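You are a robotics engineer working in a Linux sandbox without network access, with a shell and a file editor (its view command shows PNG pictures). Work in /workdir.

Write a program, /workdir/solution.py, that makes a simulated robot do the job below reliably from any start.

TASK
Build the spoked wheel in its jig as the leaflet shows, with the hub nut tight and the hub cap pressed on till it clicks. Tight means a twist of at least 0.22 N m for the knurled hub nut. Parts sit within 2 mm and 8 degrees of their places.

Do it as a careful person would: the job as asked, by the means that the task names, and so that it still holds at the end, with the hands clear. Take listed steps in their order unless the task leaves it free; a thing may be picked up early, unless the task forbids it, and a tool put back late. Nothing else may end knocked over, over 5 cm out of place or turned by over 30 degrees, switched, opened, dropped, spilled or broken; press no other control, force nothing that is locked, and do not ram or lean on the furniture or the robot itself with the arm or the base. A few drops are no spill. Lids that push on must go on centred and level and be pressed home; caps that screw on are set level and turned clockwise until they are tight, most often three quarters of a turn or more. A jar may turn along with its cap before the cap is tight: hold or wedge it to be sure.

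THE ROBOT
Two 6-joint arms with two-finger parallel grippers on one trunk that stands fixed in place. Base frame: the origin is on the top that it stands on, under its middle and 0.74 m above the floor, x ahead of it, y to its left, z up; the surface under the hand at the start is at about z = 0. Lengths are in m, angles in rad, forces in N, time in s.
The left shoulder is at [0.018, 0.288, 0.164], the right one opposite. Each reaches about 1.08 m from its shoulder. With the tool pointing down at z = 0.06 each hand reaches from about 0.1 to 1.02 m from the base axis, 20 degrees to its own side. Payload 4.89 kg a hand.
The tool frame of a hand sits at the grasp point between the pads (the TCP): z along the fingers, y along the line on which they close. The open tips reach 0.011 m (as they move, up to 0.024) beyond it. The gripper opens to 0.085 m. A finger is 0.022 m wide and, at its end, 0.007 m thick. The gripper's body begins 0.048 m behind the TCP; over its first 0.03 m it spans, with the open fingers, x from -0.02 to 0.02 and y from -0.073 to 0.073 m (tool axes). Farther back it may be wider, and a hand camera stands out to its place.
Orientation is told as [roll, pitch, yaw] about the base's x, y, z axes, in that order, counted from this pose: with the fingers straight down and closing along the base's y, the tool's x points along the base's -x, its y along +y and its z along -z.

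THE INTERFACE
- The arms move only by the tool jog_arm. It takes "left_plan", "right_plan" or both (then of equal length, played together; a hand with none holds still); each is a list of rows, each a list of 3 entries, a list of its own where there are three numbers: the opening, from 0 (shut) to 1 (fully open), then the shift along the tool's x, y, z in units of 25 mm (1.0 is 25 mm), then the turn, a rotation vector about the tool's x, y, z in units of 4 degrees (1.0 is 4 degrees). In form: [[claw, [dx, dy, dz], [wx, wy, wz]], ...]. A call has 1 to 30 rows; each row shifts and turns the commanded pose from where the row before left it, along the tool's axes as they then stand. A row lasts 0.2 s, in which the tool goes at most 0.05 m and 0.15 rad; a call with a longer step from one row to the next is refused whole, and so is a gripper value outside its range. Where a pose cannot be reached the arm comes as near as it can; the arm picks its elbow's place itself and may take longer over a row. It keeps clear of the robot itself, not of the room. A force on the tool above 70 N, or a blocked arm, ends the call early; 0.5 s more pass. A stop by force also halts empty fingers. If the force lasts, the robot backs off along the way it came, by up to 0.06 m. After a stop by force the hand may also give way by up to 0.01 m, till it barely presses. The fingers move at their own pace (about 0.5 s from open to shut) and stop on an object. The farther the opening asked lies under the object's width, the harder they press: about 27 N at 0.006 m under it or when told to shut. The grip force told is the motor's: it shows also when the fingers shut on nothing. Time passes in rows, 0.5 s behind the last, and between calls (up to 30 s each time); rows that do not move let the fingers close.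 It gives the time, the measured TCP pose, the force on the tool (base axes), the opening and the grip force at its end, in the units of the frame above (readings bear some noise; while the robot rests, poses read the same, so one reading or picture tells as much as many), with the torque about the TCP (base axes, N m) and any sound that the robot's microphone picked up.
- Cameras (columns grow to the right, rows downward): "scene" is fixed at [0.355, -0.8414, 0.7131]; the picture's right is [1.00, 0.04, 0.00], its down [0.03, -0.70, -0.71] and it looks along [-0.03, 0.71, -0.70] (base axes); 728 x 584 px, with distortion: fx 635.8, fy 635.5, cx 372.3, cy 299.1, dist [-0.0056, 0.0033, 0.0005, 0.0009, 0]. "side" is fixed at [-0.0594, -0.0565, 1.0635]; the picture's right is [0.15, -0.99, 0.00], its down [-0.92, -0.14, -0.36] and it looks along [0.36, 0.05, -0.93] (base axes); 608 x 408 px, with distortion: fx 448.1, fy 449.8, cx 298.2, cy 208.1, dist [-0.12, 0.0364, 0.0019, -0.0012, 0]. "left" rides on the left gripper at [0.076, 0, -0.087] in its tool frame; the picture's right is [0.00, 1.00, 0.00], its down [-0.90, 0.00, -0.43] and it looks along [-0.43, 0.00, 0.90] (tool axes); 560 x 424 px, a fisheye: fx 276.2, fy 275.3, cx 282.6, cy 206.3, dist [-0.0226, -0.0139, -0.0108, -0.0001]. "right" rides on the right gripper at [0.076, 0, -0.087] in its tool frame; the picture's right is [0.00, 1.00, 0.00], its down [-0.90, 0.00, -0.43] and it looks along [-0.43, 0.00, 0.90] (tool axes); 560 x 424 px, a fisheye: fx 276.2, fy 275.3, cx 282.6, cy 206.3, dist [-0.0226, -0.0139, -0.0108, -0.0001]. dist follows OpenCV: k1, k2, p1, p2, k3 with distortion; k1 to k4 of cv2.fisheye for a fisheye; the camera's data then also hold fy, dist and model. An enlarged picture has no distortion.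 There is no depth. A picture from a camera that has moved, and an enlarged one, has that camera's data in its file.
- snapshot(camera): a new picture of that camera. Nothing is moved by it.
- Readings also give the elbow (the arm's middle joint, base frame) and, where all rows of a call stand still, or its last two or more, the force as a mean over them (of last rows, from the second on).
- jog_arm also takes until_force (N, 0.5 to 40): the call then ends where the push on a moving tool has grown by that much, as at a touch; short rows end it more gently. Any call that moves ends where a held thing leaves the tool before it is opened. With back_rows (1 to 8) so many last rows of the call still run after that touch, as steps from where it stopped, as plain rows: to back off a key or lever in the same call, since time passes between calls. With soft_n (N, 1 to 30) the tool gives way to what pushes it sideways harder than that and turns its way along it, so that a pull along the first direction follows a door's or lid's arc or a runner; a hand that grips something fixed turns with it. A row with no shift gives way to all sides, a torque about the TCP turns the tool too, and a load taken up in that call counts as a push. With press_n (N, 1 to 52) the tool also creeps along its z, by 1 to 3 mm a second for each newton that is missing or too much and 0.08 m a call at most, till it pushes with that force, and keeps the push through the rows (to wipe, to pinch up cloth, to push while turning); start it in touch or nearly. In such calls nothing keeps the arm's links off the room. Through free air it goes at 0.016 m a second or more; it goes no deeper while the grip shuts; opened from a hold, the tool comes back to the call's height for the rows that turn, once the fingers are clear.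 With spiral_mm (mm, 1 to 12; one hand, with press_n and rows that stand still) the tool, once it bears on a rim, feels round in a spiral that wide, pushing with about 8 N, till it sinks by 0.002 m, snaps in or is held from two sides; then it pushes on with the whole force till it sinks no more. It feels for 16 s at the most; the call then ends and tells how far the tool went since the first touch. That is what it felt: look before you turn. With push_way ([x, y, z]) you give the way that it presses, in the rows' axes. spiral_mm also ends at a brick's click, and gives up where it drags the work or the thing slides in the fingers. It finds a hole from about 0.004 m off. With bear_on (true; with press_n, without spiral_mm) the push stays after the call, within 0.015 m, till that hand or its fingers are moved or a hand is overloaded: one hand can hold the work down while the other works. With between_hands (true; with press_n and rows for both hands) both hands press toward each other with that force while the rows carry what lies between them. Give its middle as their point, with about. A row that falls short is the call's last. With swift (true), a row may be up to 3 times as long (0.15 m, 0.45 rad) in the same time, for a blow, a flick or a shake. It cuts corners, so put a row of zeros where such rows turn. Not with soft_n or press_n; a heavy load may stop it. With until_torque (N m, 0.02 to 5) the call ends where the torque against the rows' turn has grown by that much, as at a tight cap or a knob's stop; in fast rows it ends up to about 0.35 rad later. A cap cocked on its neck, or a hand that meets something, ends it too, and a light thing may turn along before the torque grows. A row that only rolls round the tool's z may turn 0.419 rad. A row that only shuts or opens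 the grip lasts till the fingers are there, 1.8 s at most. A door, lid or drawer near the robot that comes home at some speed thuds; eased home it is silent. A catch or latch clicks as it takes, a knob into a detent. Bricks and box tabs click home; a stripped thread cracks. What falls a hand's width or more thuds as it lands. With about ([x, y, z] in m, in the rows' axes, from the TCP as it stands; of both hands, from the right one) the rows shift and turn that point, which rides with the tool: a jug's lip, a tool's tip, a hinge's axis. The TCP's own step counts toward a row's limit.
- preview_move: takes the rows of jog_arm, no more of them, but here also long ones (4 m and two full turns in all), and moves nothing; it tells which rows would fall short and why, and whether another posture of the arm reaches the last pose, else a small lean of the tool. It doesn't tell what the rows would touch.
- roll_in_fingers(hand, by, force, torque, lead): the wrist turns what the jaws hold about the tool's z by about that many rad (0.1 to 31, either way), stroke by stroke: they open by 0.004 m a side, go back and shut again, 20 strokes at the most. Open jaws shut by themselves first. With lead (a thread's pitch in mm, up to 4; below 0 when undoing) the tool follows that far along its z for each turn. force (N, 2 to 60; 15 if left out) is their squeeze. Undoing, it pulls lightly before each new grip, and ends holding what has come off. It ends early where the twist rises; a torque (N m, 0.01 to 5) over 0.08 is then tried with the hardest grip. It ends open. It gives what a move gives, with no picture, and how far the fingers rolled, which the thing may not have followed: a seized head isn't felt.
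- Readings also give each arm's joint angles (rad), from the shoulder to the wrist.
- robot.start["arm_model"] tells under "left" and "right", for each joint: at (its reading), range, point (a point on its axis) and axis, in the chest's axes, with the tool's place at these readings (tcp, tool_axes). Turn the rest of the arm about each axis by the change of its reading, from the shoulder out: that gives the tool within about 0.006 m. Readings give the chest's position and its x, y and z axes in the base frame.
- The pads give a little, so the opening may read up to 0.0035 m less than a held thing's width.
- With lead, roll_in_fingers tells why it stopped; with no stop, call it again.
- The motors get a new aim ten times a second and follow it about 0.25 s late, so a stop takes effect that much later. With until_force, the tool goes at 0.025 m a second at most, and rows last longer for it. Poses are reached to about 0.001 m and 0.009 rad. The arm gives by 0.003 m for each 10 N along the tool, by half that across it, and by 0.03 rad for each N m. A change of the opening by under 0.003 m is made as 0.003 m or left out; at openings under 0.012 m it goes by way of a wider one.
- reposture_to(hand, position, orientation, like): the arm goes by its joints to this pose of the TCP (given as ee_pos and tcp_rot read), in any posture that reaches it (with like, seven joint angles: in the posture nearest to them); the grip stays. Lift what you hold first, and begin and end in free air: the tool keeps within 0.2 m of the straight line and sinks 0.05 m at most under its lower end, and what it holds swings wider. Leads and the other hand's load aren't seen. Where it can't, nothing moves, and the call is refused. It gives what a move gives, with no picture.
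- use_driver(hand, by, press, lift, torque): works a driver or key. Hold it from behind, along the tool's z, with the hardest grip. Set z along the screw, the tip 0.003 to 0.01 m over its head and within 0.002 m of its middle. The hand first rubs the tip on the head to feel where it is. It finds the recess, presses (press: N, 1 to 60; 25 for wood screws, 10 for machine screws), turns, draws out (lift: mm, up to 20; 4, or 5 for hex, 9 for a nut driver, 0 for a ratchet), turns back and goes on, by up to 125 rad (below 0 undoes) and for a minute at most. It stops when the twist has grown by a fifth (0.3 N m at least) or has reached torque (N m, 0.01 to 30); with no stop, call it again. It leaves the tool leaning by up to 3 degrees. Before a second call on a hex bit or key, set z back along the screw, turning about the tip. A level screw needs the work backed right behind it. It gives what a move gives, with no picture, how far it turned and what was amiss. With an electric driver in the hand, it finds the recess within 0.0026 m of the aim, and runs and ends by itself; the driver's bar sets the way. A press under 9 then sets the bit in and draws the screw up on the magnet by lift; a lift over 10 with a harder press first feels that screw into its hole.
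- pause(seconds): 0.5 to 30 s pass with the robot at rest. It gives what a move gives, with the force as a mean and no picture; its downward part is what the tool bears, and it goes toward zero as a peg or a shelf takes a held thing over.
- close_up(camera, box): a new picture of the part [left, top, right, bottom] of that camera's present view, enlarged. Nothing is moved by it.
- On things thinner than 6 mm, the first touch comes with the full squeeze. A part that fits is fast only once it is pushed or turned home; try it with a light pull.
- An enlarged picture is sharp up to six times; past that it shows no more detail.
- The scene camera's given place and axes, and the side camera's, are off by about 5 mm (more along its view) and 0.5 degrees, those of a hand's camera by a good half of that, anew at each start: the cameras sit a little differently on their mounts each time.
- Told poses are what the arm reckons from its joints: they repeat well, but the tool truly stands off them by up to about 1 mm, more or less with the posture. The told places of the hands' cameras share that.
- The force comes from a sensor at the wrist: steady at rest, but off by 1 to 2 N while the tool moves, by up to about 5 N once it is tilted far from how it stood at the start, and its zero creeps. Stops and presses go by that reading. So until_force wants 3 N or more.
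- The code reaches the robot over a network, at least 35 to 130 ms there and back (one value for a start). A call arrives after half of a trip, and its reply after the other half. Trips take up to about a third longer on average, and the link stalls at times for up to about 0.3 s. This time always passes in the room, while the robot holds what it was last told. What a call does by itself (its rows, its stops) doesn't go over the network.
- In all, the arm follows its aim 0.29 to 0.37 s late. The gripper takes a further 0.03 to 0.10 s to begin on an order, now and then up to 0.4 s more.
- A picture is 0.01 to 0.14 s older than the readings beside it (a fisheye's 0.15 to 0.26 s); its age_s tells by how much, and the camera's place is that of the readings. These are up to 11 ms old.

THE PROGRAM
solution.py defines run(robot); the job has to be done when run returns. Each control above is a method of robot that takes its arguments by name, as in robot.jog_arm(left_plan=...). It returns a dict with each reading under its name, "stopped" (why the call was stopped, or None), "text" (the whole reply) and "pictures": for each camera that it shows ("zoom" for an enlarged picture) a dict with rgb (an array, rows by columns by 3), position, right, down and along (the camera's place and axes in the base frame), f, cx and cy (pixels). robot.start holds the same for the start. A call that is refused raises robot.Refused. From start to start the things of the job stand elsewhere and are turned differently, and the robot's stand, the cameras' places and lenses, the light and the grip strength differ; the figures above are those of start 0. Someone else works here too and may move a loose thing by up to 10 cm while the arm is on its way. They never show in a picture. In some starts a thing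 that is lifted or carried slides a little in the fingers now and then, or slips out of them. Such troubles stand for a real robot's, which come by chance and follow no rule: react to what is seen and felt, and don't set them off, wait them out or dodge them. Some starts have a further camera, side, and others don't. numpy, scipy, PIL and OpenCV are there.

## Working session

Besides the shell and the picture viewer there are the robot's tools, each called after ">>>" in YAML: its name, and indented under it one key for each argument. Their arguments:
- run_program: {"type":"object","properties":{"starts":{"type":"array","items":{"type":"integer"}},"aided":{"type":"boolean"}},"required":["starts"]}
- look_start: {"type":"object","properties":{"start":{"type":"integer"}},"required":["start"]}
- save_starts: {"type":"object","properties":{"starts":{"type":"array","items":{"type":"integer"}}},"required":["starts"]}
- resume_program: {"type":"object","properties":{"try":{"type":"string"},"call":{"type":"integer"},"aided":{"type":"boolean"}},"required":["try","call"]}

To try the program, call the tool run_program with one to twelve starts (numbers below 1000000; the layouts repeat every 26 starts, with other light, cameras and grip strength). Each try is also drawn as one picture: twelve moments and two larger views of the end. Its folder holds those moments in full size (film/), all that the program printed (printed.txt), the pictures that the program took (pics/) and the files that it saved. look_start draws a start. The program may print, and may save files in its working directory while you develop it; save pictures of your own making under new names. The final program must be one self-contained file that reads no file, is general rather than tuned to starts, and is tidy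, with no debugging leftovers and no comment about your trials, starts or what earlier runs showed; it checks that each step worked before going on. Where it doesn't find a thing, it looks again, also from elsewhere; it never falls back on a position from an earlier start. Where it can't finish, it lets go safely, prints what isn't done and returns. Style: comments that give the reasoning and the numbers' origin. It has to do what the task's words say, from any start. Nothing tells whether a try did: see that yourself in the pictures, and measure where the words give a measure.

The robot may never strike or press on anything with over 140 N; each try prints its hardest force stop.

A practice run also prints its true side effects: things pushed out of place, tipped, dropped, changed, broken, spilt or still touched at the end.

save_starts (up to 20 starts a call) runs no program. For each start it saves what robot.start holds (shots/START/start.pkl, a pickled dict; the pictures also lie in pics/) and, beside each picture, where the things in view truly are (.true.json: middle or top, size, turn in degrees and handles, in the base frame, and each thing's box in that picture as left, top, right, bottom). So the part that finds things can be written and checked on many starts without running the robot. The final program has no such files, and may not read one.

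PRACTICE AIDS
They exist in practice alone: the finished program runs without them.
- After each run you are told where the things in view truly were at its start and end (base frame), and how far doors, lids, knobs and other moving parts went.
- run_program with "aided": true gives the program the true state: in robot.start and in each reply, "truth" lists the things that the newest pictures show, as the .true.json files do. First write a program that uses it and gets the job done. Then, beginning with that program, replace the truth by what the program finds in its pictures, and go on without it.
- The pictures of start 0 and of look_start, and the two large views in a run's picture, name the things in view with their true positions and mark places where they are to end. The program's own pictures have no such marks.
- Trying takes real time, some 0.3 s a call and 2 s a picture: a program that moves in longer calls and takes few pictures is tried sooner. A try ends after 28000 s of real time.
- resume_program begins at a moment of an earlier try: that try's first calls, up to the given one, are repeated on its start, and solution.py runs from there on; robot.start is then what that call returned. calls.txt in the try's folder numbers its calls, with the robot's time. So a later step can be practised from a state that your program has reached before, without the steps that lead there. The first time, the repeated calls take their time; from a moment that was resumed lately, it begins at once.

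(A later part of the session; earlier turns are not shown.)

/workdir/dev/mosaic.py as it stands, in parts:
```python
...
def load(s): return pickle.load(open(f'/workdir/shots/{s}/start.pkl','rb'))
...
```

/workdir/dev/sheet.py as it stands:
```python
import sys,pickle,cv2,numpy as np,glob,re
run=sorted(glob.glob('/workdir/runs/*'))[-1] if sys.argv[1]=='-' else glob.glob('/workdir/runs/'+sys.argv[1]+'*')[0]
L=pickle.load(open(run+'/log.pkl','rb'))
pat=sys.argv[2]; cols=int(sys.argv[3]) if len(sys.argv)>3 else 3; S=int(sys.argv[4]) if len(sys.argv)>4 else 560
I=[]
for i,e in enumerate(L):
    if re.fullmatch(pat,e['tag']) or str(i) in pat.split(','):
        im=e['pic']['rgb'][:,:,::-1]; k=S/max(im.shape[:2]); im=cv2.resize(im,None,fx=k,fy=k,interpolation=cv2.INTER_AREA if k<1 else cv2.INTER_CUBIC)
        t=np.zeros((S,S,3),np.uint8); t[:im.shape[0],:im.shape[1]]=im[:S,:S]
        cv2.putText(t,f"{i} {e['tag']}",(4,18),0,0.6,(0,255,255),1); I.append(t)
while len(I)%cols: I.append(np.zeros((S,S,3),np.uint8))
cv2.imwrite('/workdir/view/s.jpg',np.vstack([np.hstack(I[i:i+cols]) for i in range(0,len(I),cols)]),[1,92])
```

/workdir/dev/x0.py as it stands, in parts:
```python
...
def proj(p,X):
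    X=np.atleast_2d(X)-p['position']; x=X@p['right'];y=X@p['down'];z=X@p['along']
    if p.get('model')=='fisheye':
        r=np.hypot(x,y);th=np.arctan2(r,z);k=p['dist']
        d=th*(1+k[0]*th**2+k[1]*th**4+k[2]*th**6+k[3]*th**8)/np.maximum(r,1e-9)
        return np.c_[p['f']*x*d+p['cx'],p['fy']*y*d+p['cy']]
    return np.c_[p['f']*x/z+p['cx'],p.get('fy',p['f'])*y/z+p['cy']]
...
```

```bash
cd /workdir; cat > dev/tri.py <<'E'
import sys,glob; sys.path.insert(0,'dev')
from x0 import *
from scipy.optimize import least_squares
L=pickle.load(open(glob.glob('runs/007*/log.pkl')[0],'rb'))
A={'c':(279,304),180:(279,117),-108:(109,265),108:(449,265),-36:(196,424),36:(363,423),-144:(171,165),144:(389,165),-72:(141,350),72:(418,350),0:(279,432)}
B={'c':(271,312),108:(277,132),180:(101,268),36:(437,284),-108:(183,430),-36:(348,437),144:(168,172),72:(382,184),-144:(130,352),0:(405,364),-72:(266,438)}
def f(x):
    r=[]
    for D,p in((A,L[2]['pic']),(B,L[9]['pic'])):
        p=dict(p); C=np.c_[p['right'],p['down'],p['along']]; p['position']=p['position']+C[:,0]*x[7]+np.cross(C[:,0],[0,0,1])*x[8]
        for k,uv in D.items():
            if k=='c': P=[x[0],x[1],x[3]]
            else:
                a=np.radians(k)+x[2]; P=[x[0]+x[4]*np.cos(a),x[1]+x[4]*np.sin(a),x[5] if k%72==0 else x[6]]
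            r+=list(proj(p,P)[0]-uv)
    return r
s=least_squares(f,[.26,-.035,0,.02,.095,.03,.05,0,0]);print(s.x*1e3,np.std(s.fun))
E
python3 dev/tri.py; python3 dev/sheet.py 008 'fingers' 4 420
```

```text
[262.2432 -35.2472   1.148  165.2047  32.9306 168.2148 173.8948   0.0645  50.1981] 0.7303530930796643
```

View /workdir/view/s.jpg

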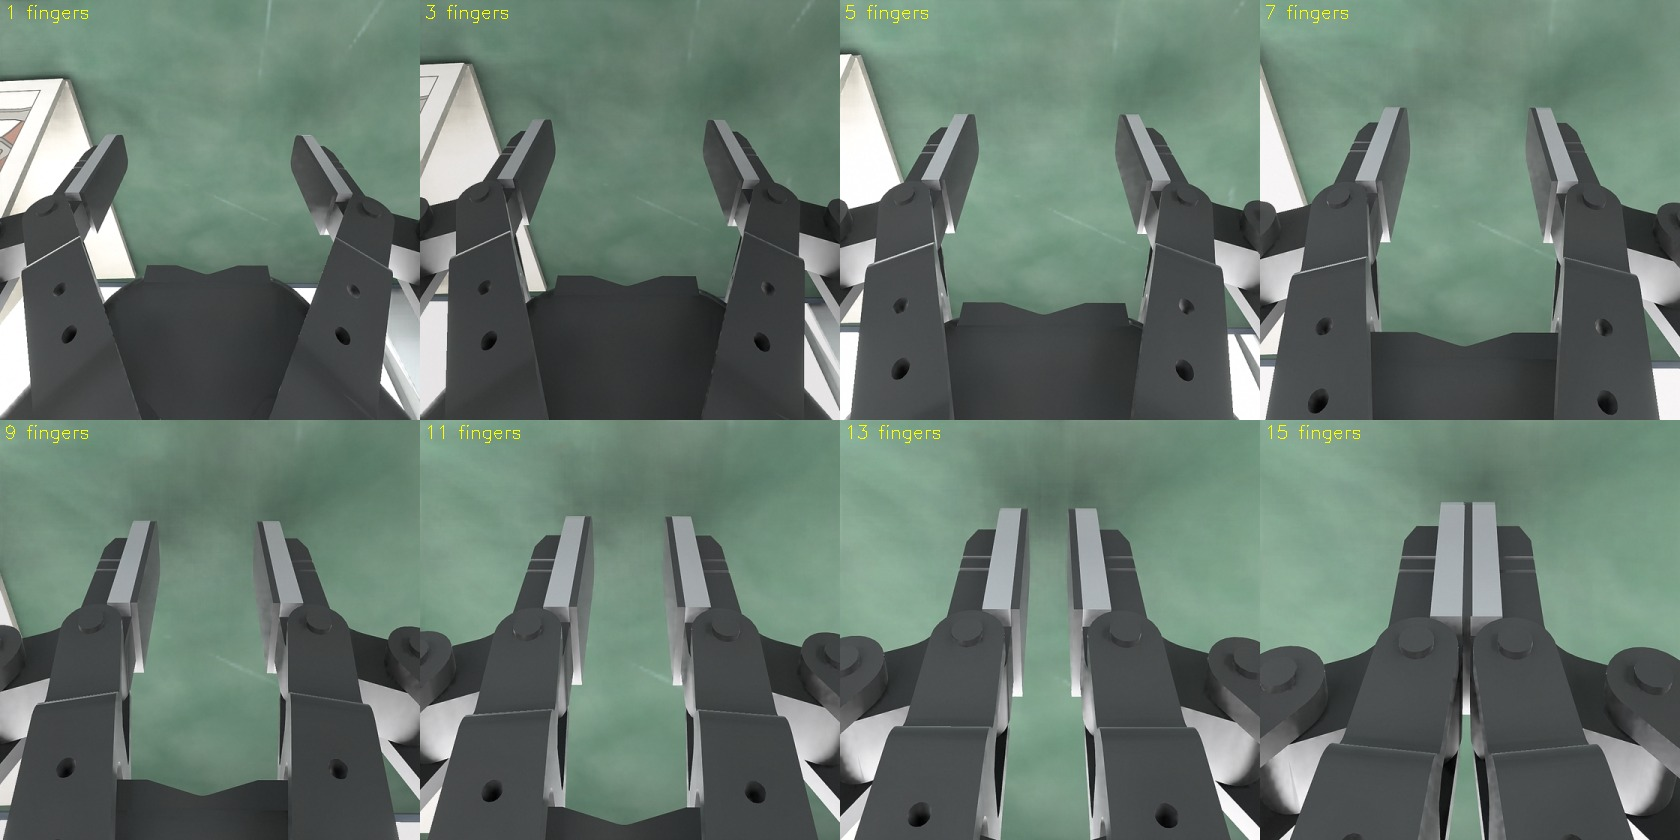

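```bash
cd /workdir; mkdir -p src; cat > src/10_geometry.py <<'E'
import cv2
import numpy as np
from scipy.spatial.transform import Rotation

MM = 0.001
UP = np.array([0.0, 0.0, 1.0])


# --------------------------------------------------------------------------
# Poses are 4 x 4 matrices; lengths are in metres unless a name says mm.
# --------------------------------------------------------------------------

def pose(p=(0, 0, 0), R=np.eye(3)):
    T = np.eye(4)
    T[:3, :3], T[:3, 3] = R, p
    return T


def turn(x=0.0, y=0.0, z=0.0):
    return pose(R=cv2.Rodrigues(np.array([x, y, z], float))[0])


def shift(x=0.0, y=0.0, z=0.0):
    return pose((x, y, z))


def nudge(v):
    """The pose of a shift v[:3] and a rotation vector v[3:]."""
    return shift(*v[:3]) @ turn(*v[3:6])


def inv(T):
    return pose(-T[:3, :3].T @ T[:3, 3], T[:3, :3].T)


def apply(T, points):
    return np.asarray(points, float) @ T[:3, :3].T + T[:3, 3]


def rotvec(T):
    return Rotation.from_matrix(T[:3, :3]).as_rotvec()


def yaw_of(T):
    return np.arctan2(T[1, 0], T[0, 0])


def tilt_of(T):
    return np.arccos(np.clip(T[2, 2], -1, 1))


def wrap(angle, period=2 * np.pi):
    return (angle + period / 2) % period - period / 2


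def norm(v):
    return np.linalg.norm(v, axis=-1)


def unit(v):
    return v / np.maximum(norm(v), 1e-12)[..., None]


E
cat > src/20_shape.py <<'E'
# --------------------------------------------------------------------------
# Wire models
# --------------------------------------------------------------------------

class Shape:
    """A thing's edges, to be matched with pictures, and its solids, which hide edges.

    The builders take millimetres; z is the thing's own axis, z = 0 its foot.
    """

    def __init__(self):
        # One row per edge sample: point, direction, and the normal of the face
        # that has to look at the camera for the edge to show (or zero).
        self.edges = np.zeros((0, 3, 3))
        self.tubes, self.boxes, self.limbs, self.domes = [], [], [], []

    def _add(self, points, directions, facing=(0, 0, 0)):
        rows = np.stack(np.broadcast_arrays(points * MM, unit(directions), facing), axis=1)
        self.edges = np.concatenate([self.edges, rows])

    def line(self, a, b, n, spin=0.0, facing=(0, 0, 0)):
        a, b, facing = apply(turn(z=spin), [a, b, facing])
        self._add(a + (np.arange(n)[:, None] + 0.5) / n * (b - a), b - a, facing)

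    def circle(self, r, z, n, at=(0, 0), arc=(0, 2 * np.pi)):
        a = arc[0] + (np.arange(n) + 0.5) / n * (arc[1] - arc[0])
        c, s = np.cos(a), np.sin(a)
        self._add(np.c_[at[0] + r * c, at[1] + r * s, z + 0 * a], np.c_[-s, c, 0 * a])

    def tube(self, inner, outer, z0, z1, at=(0, 0), outline=0):
        """A round solid; `outline` samples on either side follow its silhouette."""
        self.tubes.append(np.array([*at, inner, outer, z0, z1]) * MM)
        for k in range(outline):
            self.limbs.append(np.array([*at, z0 + (k + 0.5) / outline * (z1 - z0), outer]) * MM)

    def box(self, low, high, spin=0.0):
        self.boxes.append((np.array(low) * MM, np.array(high) * MM, turn(z=-spin)))

    def dome(self, r, z, rise):
        self.domes.append(np.array([r, z, rise]) * MM)

    def seen_from(self, eye):
        """Points and directions of all edges and silhouettes, and which of them face the eye."""
        points, directions, facing = self.edges.transpose(1, 0, 2)
        rows = [(points, directions, ((eye - points) * facing).sum(1) >= 0)]
        if self.limbs:
            limbs = np.array(self.limbs)
            towards = eye[:2] - limbs[:, :2]
            half = np.arccos(np.minimum(limbs[:, 3] / np.maximum(norm(towards), 1e-9), 1))
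            for side in (-1, 1):
                a = np.arctan2(towards[:, 1], towards[:, 0]) + side * half
                rows.append((limbs[:, :3] + limbs[:, 3:] * np.c_[np.cos(a), np.sin(a), 0 * a],
                             np.tile(UP, (len(a), 1)), half > 0.3))
        for r, z, rise in self.domes:
            # Stretched to a unit ball, a dome's silhouette is a circle.
            size = np.array([r, r, rise])
            e = (eye - z * UP) / size
            u = unit(np.cross(e, [1e-6, 0, 1]))
            v = unit(np.cross(u, e))
            a = np.linspace(0, 2 * np.pi, 60, endpoint=False)[:, None]
            ring = e / (e @ e) + np.sqrt(max(1 - 1 / (e @ e), 0)) * (u * np.cos(a) + v * np.sin(a))
            rows.append((ring * size + z * UP, unit((v * np.cos(a) - u * np.sin(a)) * size), ring[:, 2] > 0))
        return [np.concatenate(column) for column in zip(*rows)]

    def hides(self, points, eye, grow=-0.15 * MM):
        """Which of the points lie behind a solid, made thicker by `grow`, as the eye sees it."""
        ray = eye - points
        ray = np.where(np.abs(ray) < 1e-9, 1e-9, ray)
        hidden = np.zeros(len(points), bool)
        for x, y, inner, outer, z0, z1 in self.tubes:
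            ta, tb = (z0 - grow - points[:, 2]) / ray[:, 2], (z1 + grow - points[:, 2]) / ray[:, 2]
            t0, t1 = np.maximum(np.minimum(ta, tb), 0), np.minimum(np.maximum(ta, tb), 1)
            p, d = points[:, :2] - (x, y), ray[:, :2]
            nearest = np.minimum(np.maximum(-(p * d).sum(1) / (d * d).sum(1), t0), t1)
            near, first, last = (norm(p + t[:, None] * d) for t in (nearest, t0, t1))
            hidden |= (t1 > t0) & (near < outer + grow) & (np.maximum(first, last) > inner - grow)
        for low, high, back in self.boxes:
            p, d = apply(back, points), apply(back, ray) + 1e-12
            ta, tb = (low - grow - p) / d, (high + grow - p) / d
            hidden |= np.maximum(np.minimum(ta, tb).max(1), 0) < np.minimum(np.maximum(ta, tb).min(1), 1)
        return hidden


E
cat > src/30_view.py <<'E'
# --------------------------------------------------------------------------
# Pictures, and fitting wire models to them
# --------------------------------------------------------------------------

class View:
    """A picture of a hand camera. `told` is the camera's pose as the robot reckons it."""

    def __init__(self, picture, mount_error=np.eye(4), hand=()):
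        self.rgb = np.ascontiguousarray(picture["rgb"])
        self.told = pose(picture["position"], Rotation.from_matrix(
            np.c_[picture["right"], picture["down"], picture["along"]]).as_matrix())
        self.camera = self.told @ mount_error
        self.focal = np.array([picture["f"], picture.get("fy", picture["f"])])
        self.centre = np.array([picture["cx"], picture["cy"]])
        self.fisheye = np.array(picture["dist"]) if picture.get("model") == "fisheye" else None
        self.hand = list(hand)      # (shape, pose) of what rides in front of the lens
        self._gradient = None

    def _bend(self, angle):
        return angle * np.polyval(np.r_[self.fisheye[::-1], 1], angle ** 2)

    def pixels(self, local):
        """Where points given in the camera's own axes fall in the picture."""
        if self.fisheye is None:
            return local[..., :2] / np.maximum(local[..., 2:], 1e-4) * self.focal + self.centre
        r = np.maximum(norm(local[..., :2]), 1e-9)
        bent = self._bend(np.minimum(np.arctan2(r, local[..., 2]), 1.3))
        return local[..., :2] * (bent / r)[..., None] * self.focal + self.centre

    def project(self, points):
        return self.pixels(apply(inv(self.camera), points))

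    def on_plane(self, pixels, z):
        """The points at height z that these pixels show."""
        xy = (np.asarray(pixels, float) - self.centre) / self.focal
        if self.fisheye is not None:
            table = np.linspace(0, 1.3, 300)
            xy = unit(xy) * np.tan(np.interp(norm(xy), self._bend(table), table))[..., None]
        ray = np.concatenate([xy, np.ones_like(xy[..., :1])], axis=-1) @ self.camera[:3, :3].T
        return self.camera[:3, 3] + ray * (z - self.camera[2, 3]) / np.minimum(ray[..., 2:], -1e-3)

    def shows(self, pixels, margin=3):
        inside = ((pixels > margin) & (pixels < np.array(self.rgb.shape[1::-1]) - 1 - margin)).all(-1)
        if self.fisheye is not None:    # the lens's image circle ends 1.0 rad from its axis
            inside &= norm((pixels - self.centre) / self.focal) < 0.97
        return inside

    def gradient(self):
        if self._gradient is None:
            smooth = cv2.GaussianBlur(self.rgb.astype(np.float32), (0, 0), 0.9)
            self._gradient = [cv2.Scharr(smooth, -1, dx, 1 - dx, scale=1 / 32) for dx in (1, 0)]
        return self._gradient

    def outline(self, shape, place, others=()):
        """The edge samples of a shape that this picture should show: points, pixels, normals."""
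        eye = self.camera[:3, 3]
        local_eye = apply(inv(place), eye)
        points, directions, keep = shape.seen_from(local_eye)
        keep = keep & ~shape.hides(points, local_eye)
        for other, where in (*others, *self.hand):
            back = inv(where)
            keep &= ~other.hides(apply(back @ place, points), apply(back, eye))
        to_camera = inv(self.camera) @ place
        local = apply(to_camera, points)
        pixels = self.pixels(local)
        along = unit(self.pixels(apply(to_camera, points + 0.1 * MM * directions)) - pixels)
        keep &= self.shows(pixels) & (local[:, 2] > 0.01)
        self.kept = keep
        return points[keep], pixels[keep], along[keep][:, ::-1] * (1, -1)

    def find_edges(self, pixels, normals, reach):
        """For each sample, the offset along its normal of the likeliest edge within `reach` pixels.

        Also gives the edge's strength (0: none) and whether the picture gets lighter across it.
        """
        steps = np.arange(-int(reach) - 2, int(reach) + 3)
        probes = (pixels[:, None] + steps[:, None] * normals[:, None]).astype(np.float32)
        gx, gy = (cv2.remap(g, probes, None, cv2.INTER_LINEAR) for g in self.gradient())
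        nx, ny = normals.T[:, :, None, None]
        across = gx * nx + gy * ny
        size = norm(across)
        before, here, after = size[:, :-2], size[:, 1:-1], size[:, 2:]
        # An edge is a peak above the grain (about 1 grey level a pixel) within 27 degrees of the model's way.
        peak = (here >= before) & (here > after) & (here > 1.2) & (here > 2 * norm(gy * nx - gx * ny)[:, 1:-1])
        merit = peak * np.sqrt(np.minimum(here, 25)) * np.exp(-(steps[1:-1] / (reach + 1)) ** 2)
        best = np.arange(len(pixels)), merit.argmax(1)
        curve = np.minimum(before[best] - 2 * here[best] + after[best], -1e-6)
        offset = steps[1:-1][best[1]] + np.clip((before[best] - after[best]) / (2 * curve), -0.5, 0.5)
        return offset, here[best] * peak[best], np.sign(across[:, 1:-1][best].sum(-1))


E
cat > dev/measure.py <<'E'
import sys,glob,pickle
for f in ('10_geometry','20_shape','30_view'): exec(open(f'/workdir/src/{f}.py').read())
from scipy.optimize import least_squares
np.set_printoptions(precision=3,suppress=True,linewidth=200)
def log(n): return pickle.load(open(glob.glob(f'/workdir/runs/{n}*/log.pkl')[0],'rb'))
def measure(views,build,dims,place,free=(0,1,5),reaches=(14,10,7,5,3,2,2,1.5),mount=None,fixmount=False,per=(0.5e-3,1e-3),fixed=()):
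    names=[k for k in dims if k not in fixed]; nd=len(names); nv=len(views)
    x=np.r_[[dims[k] for k in names],np.zeros(6),np.zeros(6) if mount is None else mount*1e3,np.zeros(6*nv),0]
    x0=x.copy()
    sig=np.r_[np.full(nd,20.),[30 if i in free else 1e-3 for i in range(6)],np.full(6,1e-3 if fixmount else 5.),np.tile(np.r_[[per[0]*1e3]*3,[per[1]*1e3]*3],nv),1]
    def un(x):
        d=dict(dims); d.update(zip(names,x[:nd])); 
        return d,place@nudge(x[nd:nd+6]*1e-3),[v.told@nudge(x[nd+6:nd+12]*1e-3)@nudge(x[nd+12+6*i:nd+18+6*i]*1e-3) for i,v in enumerate(views)]
    for reach in reaches:
        d,P,C=un(x); sh=build(**d); M=[]
        for v,c in zip(views,C):
            v.camera=c; pts,px,n=v.outline(sh,P); off,st,sg=v.find_edges(px,n,reach); ok=st>0
            M.append((np.flatnonzero(v.kept)[ok],(px+off[:,None]*n)[ok],n[ok],np.minimum(st[ok],6)/6,sg[ok]))
        def res(x):
            d,P,C=un(x); sh=build(**d); r=[]
            for v,c,(idx,uv,n,w,sg) in zip(views,C,M):
                pts=sh.seen_from(apply(inv(P),c[:3,3]))[0][idx]
                r.append(((v.pixels(apply(inv(c)@P,pts))-uv)*n).sum(1)-x[-1]*sg)
            return np.concatenate(r)
        r0=res(x); J=np.stack([(res(x+np.eye(len(x))[i]*0.01)-r0)/0.01 for i in range(len(x))],1); w0=np.concatenate([m[3] for m in M]); dx=np.zeros(len(x))
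        for it in range(8):
            r=r0+J@dx; w=w0/(1+(r/(reach/(1+it*.5)))**2)**2/1.0
            dx=np.linalg.solve(J.T@(J*w[:,None])+np.diag(1/sig**2),-J.T@(w*r0)-(x-x0)/sig**2)
        x+=dx
    d,P,C=un(x); print({k:round(float(v),2) for k,v in d.items()}); print('place',P[:3,3]*1e3,np.degrees(yaw_of(P)),'mount',x[nd+6:nd+12],'bloom',x[-1],'mad',np.median(abs(r)))
    sh=build(**d); I=[]
    for v,c in zip(views,C):
        v.camera=c; pts,px,n=v.outline(sh,P); im=np.zeros((560,560,3),np.uint8); im[:v.rgb.shape[0],:v.rgb.shape[1]]=v.rgb[:,:,::-1]
        for p in px: cv2.circle(im,tuple(np.round(p*16).astype(int).tolist()),12,(255,0,255) if 'rim' not in d else (0,255,0),-1,cv2.LINE_AA,4)
        I.append(im)
    return d,P,x[nd+6:nd+12]*1e-3,x[nd+12:-1].reshape(-1,6),I
def sheet(I,cols=3,name='s'):
    I=list(I)
    while len(I)%cols: I.append(np.zeros_like(I[0]))
    cv2.imwrite(f'/workdir/view/{name}.jpg',np.vstack([np.hstack(I[i:i+cols]) for i in range(0,len(I),cols)]),[1,92])
def jig(rim,rimin,zrim,ledge,zledge,pr,zlow,zhigh,tip,pinr,zblock,bin_,bw,ctip,zc,cr,bx,by,zb):
    s=Shape(); s.circle(rim,zrim,120); s.circle(rimin,zrim,120); s.circle(ledge,zledge,120)
    s.tube(rimin,rim,zb,zrim); s.tube(ledge,rimin,zledge-3,zledge); s.circle(ctip,zc,30); s.tube(0,cr,zb,zc-2,outline=4); s.circle(cr,zb,24); s.tube(0,ctip,zb,zc)
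    for k in range(10):
        a=k*np.pi/5; at=(pr*np.cos(a),pr*np.sin(a)); top,foot=(zhigh,zblock) if k%2 else (zlow,zledge)
        s.circle(tip,top,12,at); s.tube(0,pinr,foot,top-2.5,at,outline=3); s.circle(pinr,foot,12,at); s.tube(0,tip,foot,top,at)
        if k%2:
            s.box((bin_,-bw,zledge),(rimin,bw,zblock),a); s.line((bin_,-bw,zblock),(bin_,bw,zblock),8,a)
            for y in(-bw,bw): s.line((bin_,y,zblock),(rimin-1,y,zblock),8,a)
    for sg in(-1,1):
        s.line((sg*bx,-by,zb),(sg*bx,by,zb),40); s.line((-bx,sg*by,zb),(bx,sg*by,zb),40)
    return s
E
cat > /tmp/t.py <<'E'
exec(open('dev/tri.py').read().replace('*x[8]','*0'))
E
python3 /tmp/t.py; cat > /tmp/m.py <<'E'
exec(open('dev/measure.py').read())
L=log('007'); v=View(L[2]['pic'])
for uv,z in (((77,270),.055),((485,270),.055),((280,72),.055),((280,470),.055),((143,280),.024),((416,280),.024),((28,52),.012),((535,52),.012),((156,448),.012),((262,141),.04),((298,141),.04)): print(uv,(v.on_plane(uv,z)-[.2622,-.0352,0])*1e3)
E
python3 /tmp/m.py
```

```text
[256.8302 -35.4751   1.1497  20.8151  99.6243  29.9113  47.0912   0.0471   0.    ] 0.7963024762185831
(77, 270) [ -34.552 -109.676   55.   ]
(485, 270) [-34.836 110.16   55.   ]
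(280, 72) [-119.18    -0.123   55.   ]
(280, 470) [108.757   0.592  55.   ]
(143, 280) [-21.815 -87.574  24.   ]
(416, 280) [-22.075  86.836  24.   ]
(28, 52) [-138.793 -132.077   12.   ]
(535, 52) [-138.258  132.259   12.   ]
(156, 448) [ 126.961 -106.547   12.   ]
(262, 141) [-95.685  -9.066  40.   ]
(298, 141) [-95.67    8.967  40.   ]
```

```bash
cd /workdir; cat > dev/m_jig.py <<'E'
exec(open('dev/measure.py').read())
L=log('008'); V=[View(e['pic']) for e in L if e['tag']=='jig']
dims=dict(rim=114,rimin=111.5,zrim=55,ledge=89,zledge=22,pr=99.6,zlow=31,zhigh=47,tip=1.6,pinr=2.5,zblock=38,bin_=90,bw=9,ctip=5,zc=21,cr=6.5,bx=133,by=132,zb=10)
d,P,m,per,I=measure(V,jig,dims,shift(.2568,-.0355),reaches=(6,5,4,3,3,2,2,1.5,1.5)); print(per)
V=[View(e['pic']) for e in L if e['tag']=='jigq']
d,P,m,per,I2=measure(V,jig,d,P,reaches=(5,4,3,2,2,1.5),mount=m); print(per.reshape(7,4,6).mean(1),per.reshape(7,4,6).std(1))
sheet(I[:2]+[I2[0],I2[1],I2[6],I2[20]])
pickle.dump(m,open('/tmp/mount5.pkl','wb'))
E
time python3 dev/m_jig.py
```

```text
{'rim': 109.92, 'rimin': 107.13, 'zrim': 58.19, 'ledge': 87.04, 'zledge': 25.41, 'pr': 96.38, 'zlow': 34.61, 'zhigh': 51.23, 'tip': 1.5, 'pinr': 2.48, 'zblock': 42.54, 'bin_': 87.48, 'bw': 8.84, 'ctip': 5.43, 'zc': 24.91, 'cr': 7.07, 'bx': 129.97, 'by': 129.99, 'zb': 13.59}
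place [257.1   -35.083   0.   ] -0.024736270836984084 mount [ 1.095  0.18   4.184 -1.342 -3.555 -1.445] bloom 0.06493569969110231 mad 0.16519631896211517
[[-0.031  0.067 -0.026 -0.029  0.166 -0.136]
 [-0.049 -0.142  0.017  0.451  0.347  0.166]
 [ 0.149 -0.037  0.151 -0.033 -0.243 -0.082]
 [-0.114 -0.094 -0.194  0.26  -0.349  0.271]
 [ 0.119  0.095  0.002 -0.453 -0.094  0.079]
 [-0.002 -0.06   0.089  0.217 -0.197 -0.497]
 [-0.061  0.173  0.003 -0.466  0.229  0.143]]
{'rim': 109.79, 'rimin': 106.75, 'zrim': 57.65, 'ledge': 86.71, 'zledge': 25.68, 'pr': 95.98, 'zlow': 34.62, 'zhigh': 51.12, 'tip': 1.52, 'pinr': 2.46, 'zblock': 42.47, 'bin_': 87.0, 'bw': 8.84, 'ctip': 5.51, 'zc': 25.06, 'cr': 6.97, 'bx': 129.36, 'by': 129.23, 'zb': 13.98}
place [257.019 -35.019   0.   ] -0.024910854083722605 mount [ 1.064 -0.057  5.129 -0.936 -3.743 -1.463] bloom -0.021028514305381007 mad 0.15526408039532527
[[-0.048  0.082  0.02   0.014  0.172 -0.09 ]
 [ 0.019 -0.211 -0.011  0.338  0.041  0.044]
 [ 0.103 -0.046  0.036  0.03   0.124 -0.092]
 [-0.099 -0.062 -0.108  0.019 -0.274  0.162]
 [ 0.118  0.067 -0.02  -0.478 -0.027  0.003]
 [-0.033 -0.04   0.162  0.291 -0.104 -0.181]
 [-0.062  0.209 -0.076 -0.209  0.067  0.154]] [[0.039 0.044 0.108 0.068 0.045 0.144]
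 [0.023 0.054 0.076 0.086 0.184 0.123]
 [0.027 0.058 0.062 0.112 0.075 0.135]
 [0.012 0.009 0.127 0.056 0.082 0.056]
 [0.059 0.062 0.102 0.202 0.253 0.087]
 [0.014 0.075 0.088 0.13  0.034 0.154]
 [0.033 0.082 0.058 0.109 0.147 0.11 ]]
real	0m11.806s
user	0m13.592s
sys	0m0.427s
```

View /workdir/view/s.jpg

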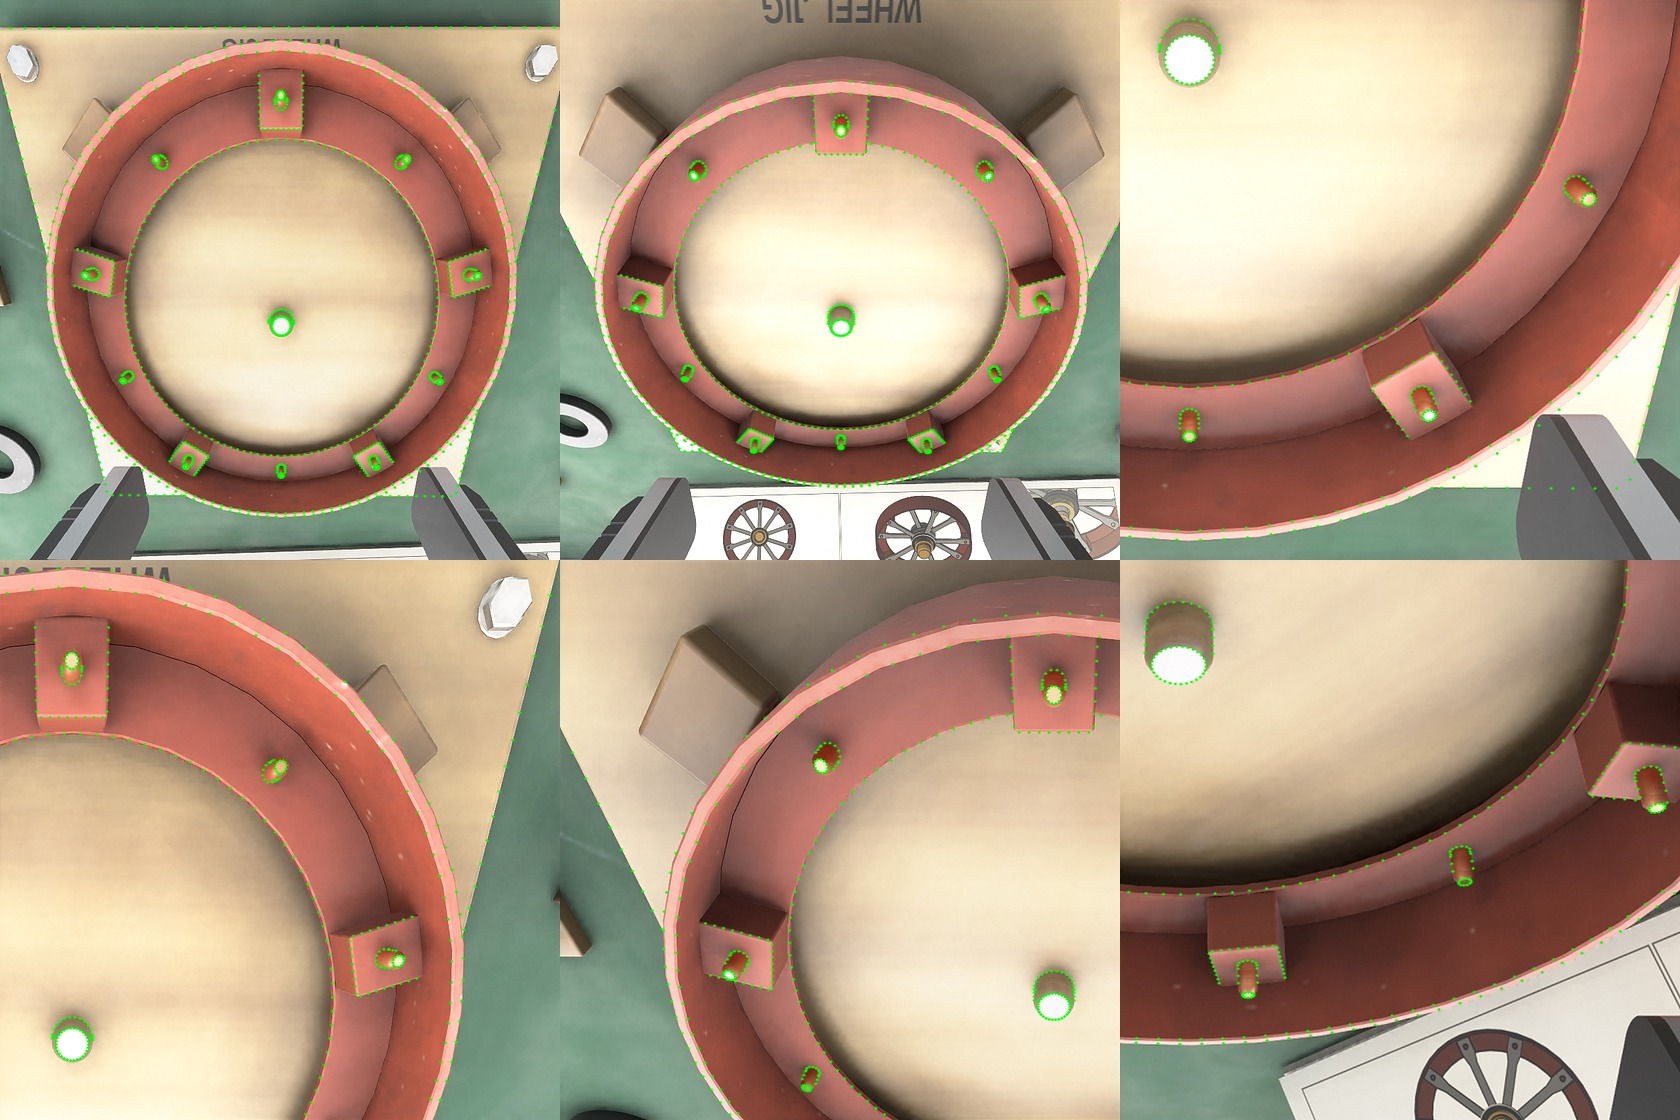

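```bash
cd /workdir; cat > dev/m_parts.py <<'E'
exec(open('dev/measure.py').read())
L=log('008'); m=pickle.load(open('/tmp/mount5.pkl','rb'))
# told mount
Ms=[inv(pose(*e['pose']))@View(e['pic']).told for e in L if e['tag'].endswith('full') and e['hand']=='left']
M=pose(np.mean([a[:3,3] for a in Ms],0),Rotation.from_matrix([a[:3,:3] for a in Ms]).mean().as_matrix()); print(M[:3,3]*1e3,np.std([a[:3,3] for a in Ms],0)*1e3,M[:3,:3]*10)
V=[View(e['pic']) for e in L if e['tag']=='jig']
for v,e in zip(V,[e for e in L if e['tag']=='jig']): v.told=pose(*e['pose'])@M
d=dict(rim=109.79,rimin=106.75,zrim=57.65,ledge=86.71,zledge=25.68,pr=95.98,zlow=34.62,zhigh=51.12,tip=1.52,pinr=2.46,zblock=42.47,bin_=87,bw=8.84,ctip=5.5,zc=25.06,cr=6.97,bx=129.3,by=129.3,zb=14)
print(measure(V,jig,d,shift(.257,-.035),reaches=(5,3,2,1.5),mount=m,fixed=list(d))[3])
def slots(s,ro,ri,w,zf,zt):
    for k in range(5):
        a=k*2*np.pi/5; b=np.arcsin(w/ro)
        s.circle(ro,zt,12,arc=(a+b,a+2*np.pi/5-b)); s.circle(ro,zf,6,arc=(a-b,a+b))
        for sg in(-1,1):
            s.line((ri+1,sg*w,zt),(ro-1.5,sg*w,zt),8,a); s.line((ri+1,sg*w,zf),(ro-1.5,sg*w,zf),8,a,(0,-sg,0))
def hub(ro,w,zf,zt,rb,zth,zth1,rt,rn,ri,top):
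    s=Shape(); s.circle(ro,0,60); s.tube(0,ro,0,zf); slots(s,ro,rb,w,zf,zt); s.tube(0,rb,zf,zth,outline=10); s.tube(0,rt,zth,zth1,outline=4); s.circle(rt,zth,30);s.circle(rn,zth1,30); s.tube(ri,rn,zth1,top-.5,outline=5); s.circle(rn,top-.5,40); s.circle(ri,top,40); return s
def ring(ro,w,zf,zt,ri):
    s=Shape(); s.circle(ro,0,60); s.circle(ri,0,40); s.circle(ri,zf,40); s.tube(ri,ro,0,zf); slots(s,ro,ri,w,zf,zt); return s
def spoke(x0,x1,w,W,xa,xb,r,z):
    s=Shape(); s.circle(r,z,24)
    for sg in(-1,1): s.line((x0,sg*w,z),(xa,sg*w,z),30); s.line((xa,sg*w,z),(xb,sg*W,z),8); s.line((xb,sg*W,z),(x1,sg*W,z),8)
    s.line((x0,-w,z),(x0,w,z),8); s.line((x1,-W,z),(x1,W,z),8); return s
I=[]
V=[View(e['pic']) for e in L if e['tag']=='hub'][:3]
I+=measure(V,hub,dict(ro=28,w=6.2,zf=12,zt=16,rb=12.5,zth=41,zth1=50,rt=12.5,rn=10.5,ri=7.5,top=62),shift(.329,.382)@turn(z=np.radians(158+18)),mount=m,fixmount=True,per=(.3e-3,.5e-3))[4]
V=[View(e['pic']) for e in L if e['tag']=='ring']
I+=measure(V,ring,dict(ro=28,w=6.2,zf=12,zt=16.5,ri=13.3),shift(.366,.214)@turn(z=np.radians(-32+18)),mount=m,fixmount=True,per=(.3e-3,.5e-3))[4][:1]
V=[View(e['pic']) for e in L if e['tag']=='spoke']
I+=measure(V,spoke,dict(x0=-82,x1=8,w=5,W=8,xa=-18,xb=-9,r=3.3,z=24),shift(.176,.158)@turn(z=np.radians(-16))@shift(.037),mount=m,fixmount=True,per=(.3e-3,.5e-3))[4][1:]
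def pads(x,y,z0,z1,op):
    s=Shape()
    for sg in(-1,1):
        s.line((x,sg*(op/2+y),z0),(x,sg*(op/2+y),z1-3),20); s.line((x,sg*(op/2+1),z0),(x,sg*(op/2+1),z1-3),20); s.line((x,sg*(op/2+1),z0),(x,sg*(op/2+y),z0),8);s.line((x,sg*(op/2+1),z1),(x,sg*(op/2+y),z1),8)
    return s
for e,tip in zip([e for e in L if e['tag']=='fingers'],(10.9,16.1,19.5,22.2,23.5,24.2,24.3,24)):
    v=View(e['pic']); v.told=M; print(e['op'])
    i=measure([v],pads,dict(x=11,y=7.3,z0=tip-38,z1=tip-1.5,op=e['op']*1e3),np.eye(4),free=(1,),mount=m,fixmount=True,per=(1e-6,1e-6),fixed=('x',),reaches=(8,5,3,2,2))[4]
    if tip in(10.9,23.5,24.3): I+=i
sheet(I)
E
time python3 dev/m_parts.py | grep -v '^place.*xx' | sed 's/mount.*bloom/bloom/'
```

```text
[ 76.128   0.028 -86.092] [0.624 0.416 0.17 ] [[-0.    -9.024 -4.308]
 [10.     0.001 -0.003]
 [ 0.003 -4.308  9.024]]
{'rim': 109.79, 'rimin': 106.75, 'zrim': 57.65, 'ledge': 86.71, 'zledge': 25.68, 'pr': 95.98, 'zlow': 34.62, 'zhigh': 51.12, 'tip': 1.52, 'pinr': 2.46, 'zblock': 42.47, 'bin_': 87.0, 'bw': 8.84, 'ctip': 5.5, 'zc': 25.06, 'cr': 6.97, 'bx': 129.3, 'by': 129.3, 'zb': 14.0}
place [256.264 -34.644   0.   ] 0.04561259905705515 bloom -0.006915333468582198 mad 0.1903593972281951
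[[ 0.02   0.004 -0.016 -0.273 -0.039 -0.605]
 [-0.    -0.181  0.117 -0.07  -0.12   0.329]
 [ 0.164  0.07  -0.145  0.037  0.175 -0.162]
 [-0.021  0.186  0.111  0.093  0.134  0.445]
 [-0.036  0.191 -0.034  0.163 -0.302  0.357]
 [ 0.047 -0.138 -0.179 -0.032  0.009  0.041]
 [-0.174 -0.134  0.144  0.074  0.182 -0.445]]
{'ro': 27.43, 'w': 6.69, 'zf': 11.02, 'zt': 15.53, 'rb': 12.99, 'zth': 40.52, 'zth1': 48.51, 'rt': 12.99, 'rn': 11.02, 'ri': 7.45, 'top': 60.49}
place [329.112 382.008  -0.   ] 175.694235062444 bloom 0.05765358894124045 mad 0.13182680485617299
{'ro': 28.24, 'w': 6.52, 'zf': 10.05, 'zt': 15.13, 'ri': 13.3}
place [366.802 214.223   0.   ] -13.608119804456281 bloom -1.4239578365140704 mad 0.15419681766684384
{'x0': -80.75, 'x1': 8.75, 'w': 4.84, 'W': 7.89, 'xa': -19.66, 'xb': -7.77, 'r': 3.29, 'z': 22.58}
place [211.563 148.334  -0.   ] -16.19155682527822 bloom -0.06638909854920966 mad 0.215366576718994
0.0852
{'x': 11.0, 'y': 6.06, 'z0': -25.64, 'z1': 8.95, 'op': 86.23}
place [0.    0.015 0.   ] 3.2134132315381573e-09 bloom -0.024725108907491432 mad 0.04068395758595714
0.0701
{'x': 11.0, 'y': 6.06, 'z0': -20.26, 'z1': 13.73, 'op': 71.16}
place [0.    0.044 0.   ] 3.529690332210698e-09 bloom -0.037457549724481225 mad 0.03199803348852329
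0.0569
{'x': 11.0, 'y': 6.04, 'z0': -16.82, 'z1': 17.12, 'op': 57.74}
place [0.    0.055 0.   ] 6.3644670084030416e-09 bloom -0.025402265738349417 mad 0.03883552083725432
0.0415
{'x': 11.0, 'y': 6.01, 'z0': -14.22, 'z1': 19.66, 'op': 42.8}
place [0.    0.064 0.   ] 7.367432855674744e-09 bloom 0.01836763151962213 mad 0.02698428528173922
0.0295
{'x': 11.0, 'y': 6.03, 'z0': -12.92, 'z1': 20.99, 'op': 30.82}
place [0.   0.09 0.  ] 1.2955784065939745e-10 bloom -0.03464138391619753 mad 0.032112128477214105
0.0197
{'x': 11.0, 'y': 6.06, 'z0': -12.37, 'z1': 21.59, 'op': 20.83}
place [0.    0.081 0.   ] -2.5063742029507007e-10 bloom -0.12427740181623921 mad 0.035766150736889685
0.0096
{'x': 11.0, 'y': 5.98, 'z0': -12.2, 'z1': 21.62, 'op': 10.74}
place [-0.     0.086  0.   ] 2.6690978496774483e-09 bloom 0.0689776417005481 mad 0.03973712702926403
0.0
{'x': 11.0, 'y': 6.76, 'z0': -12.65, 'z1': 21.36, 'op': -0.52}
place [-0.     0.256  0.   ] -1.4500644757462094e-09 bloom -0.35244761831970645 mad 0.06698619054590706
real	0m2.:00s
user	0m4.340s
sys	0m0.182s
```

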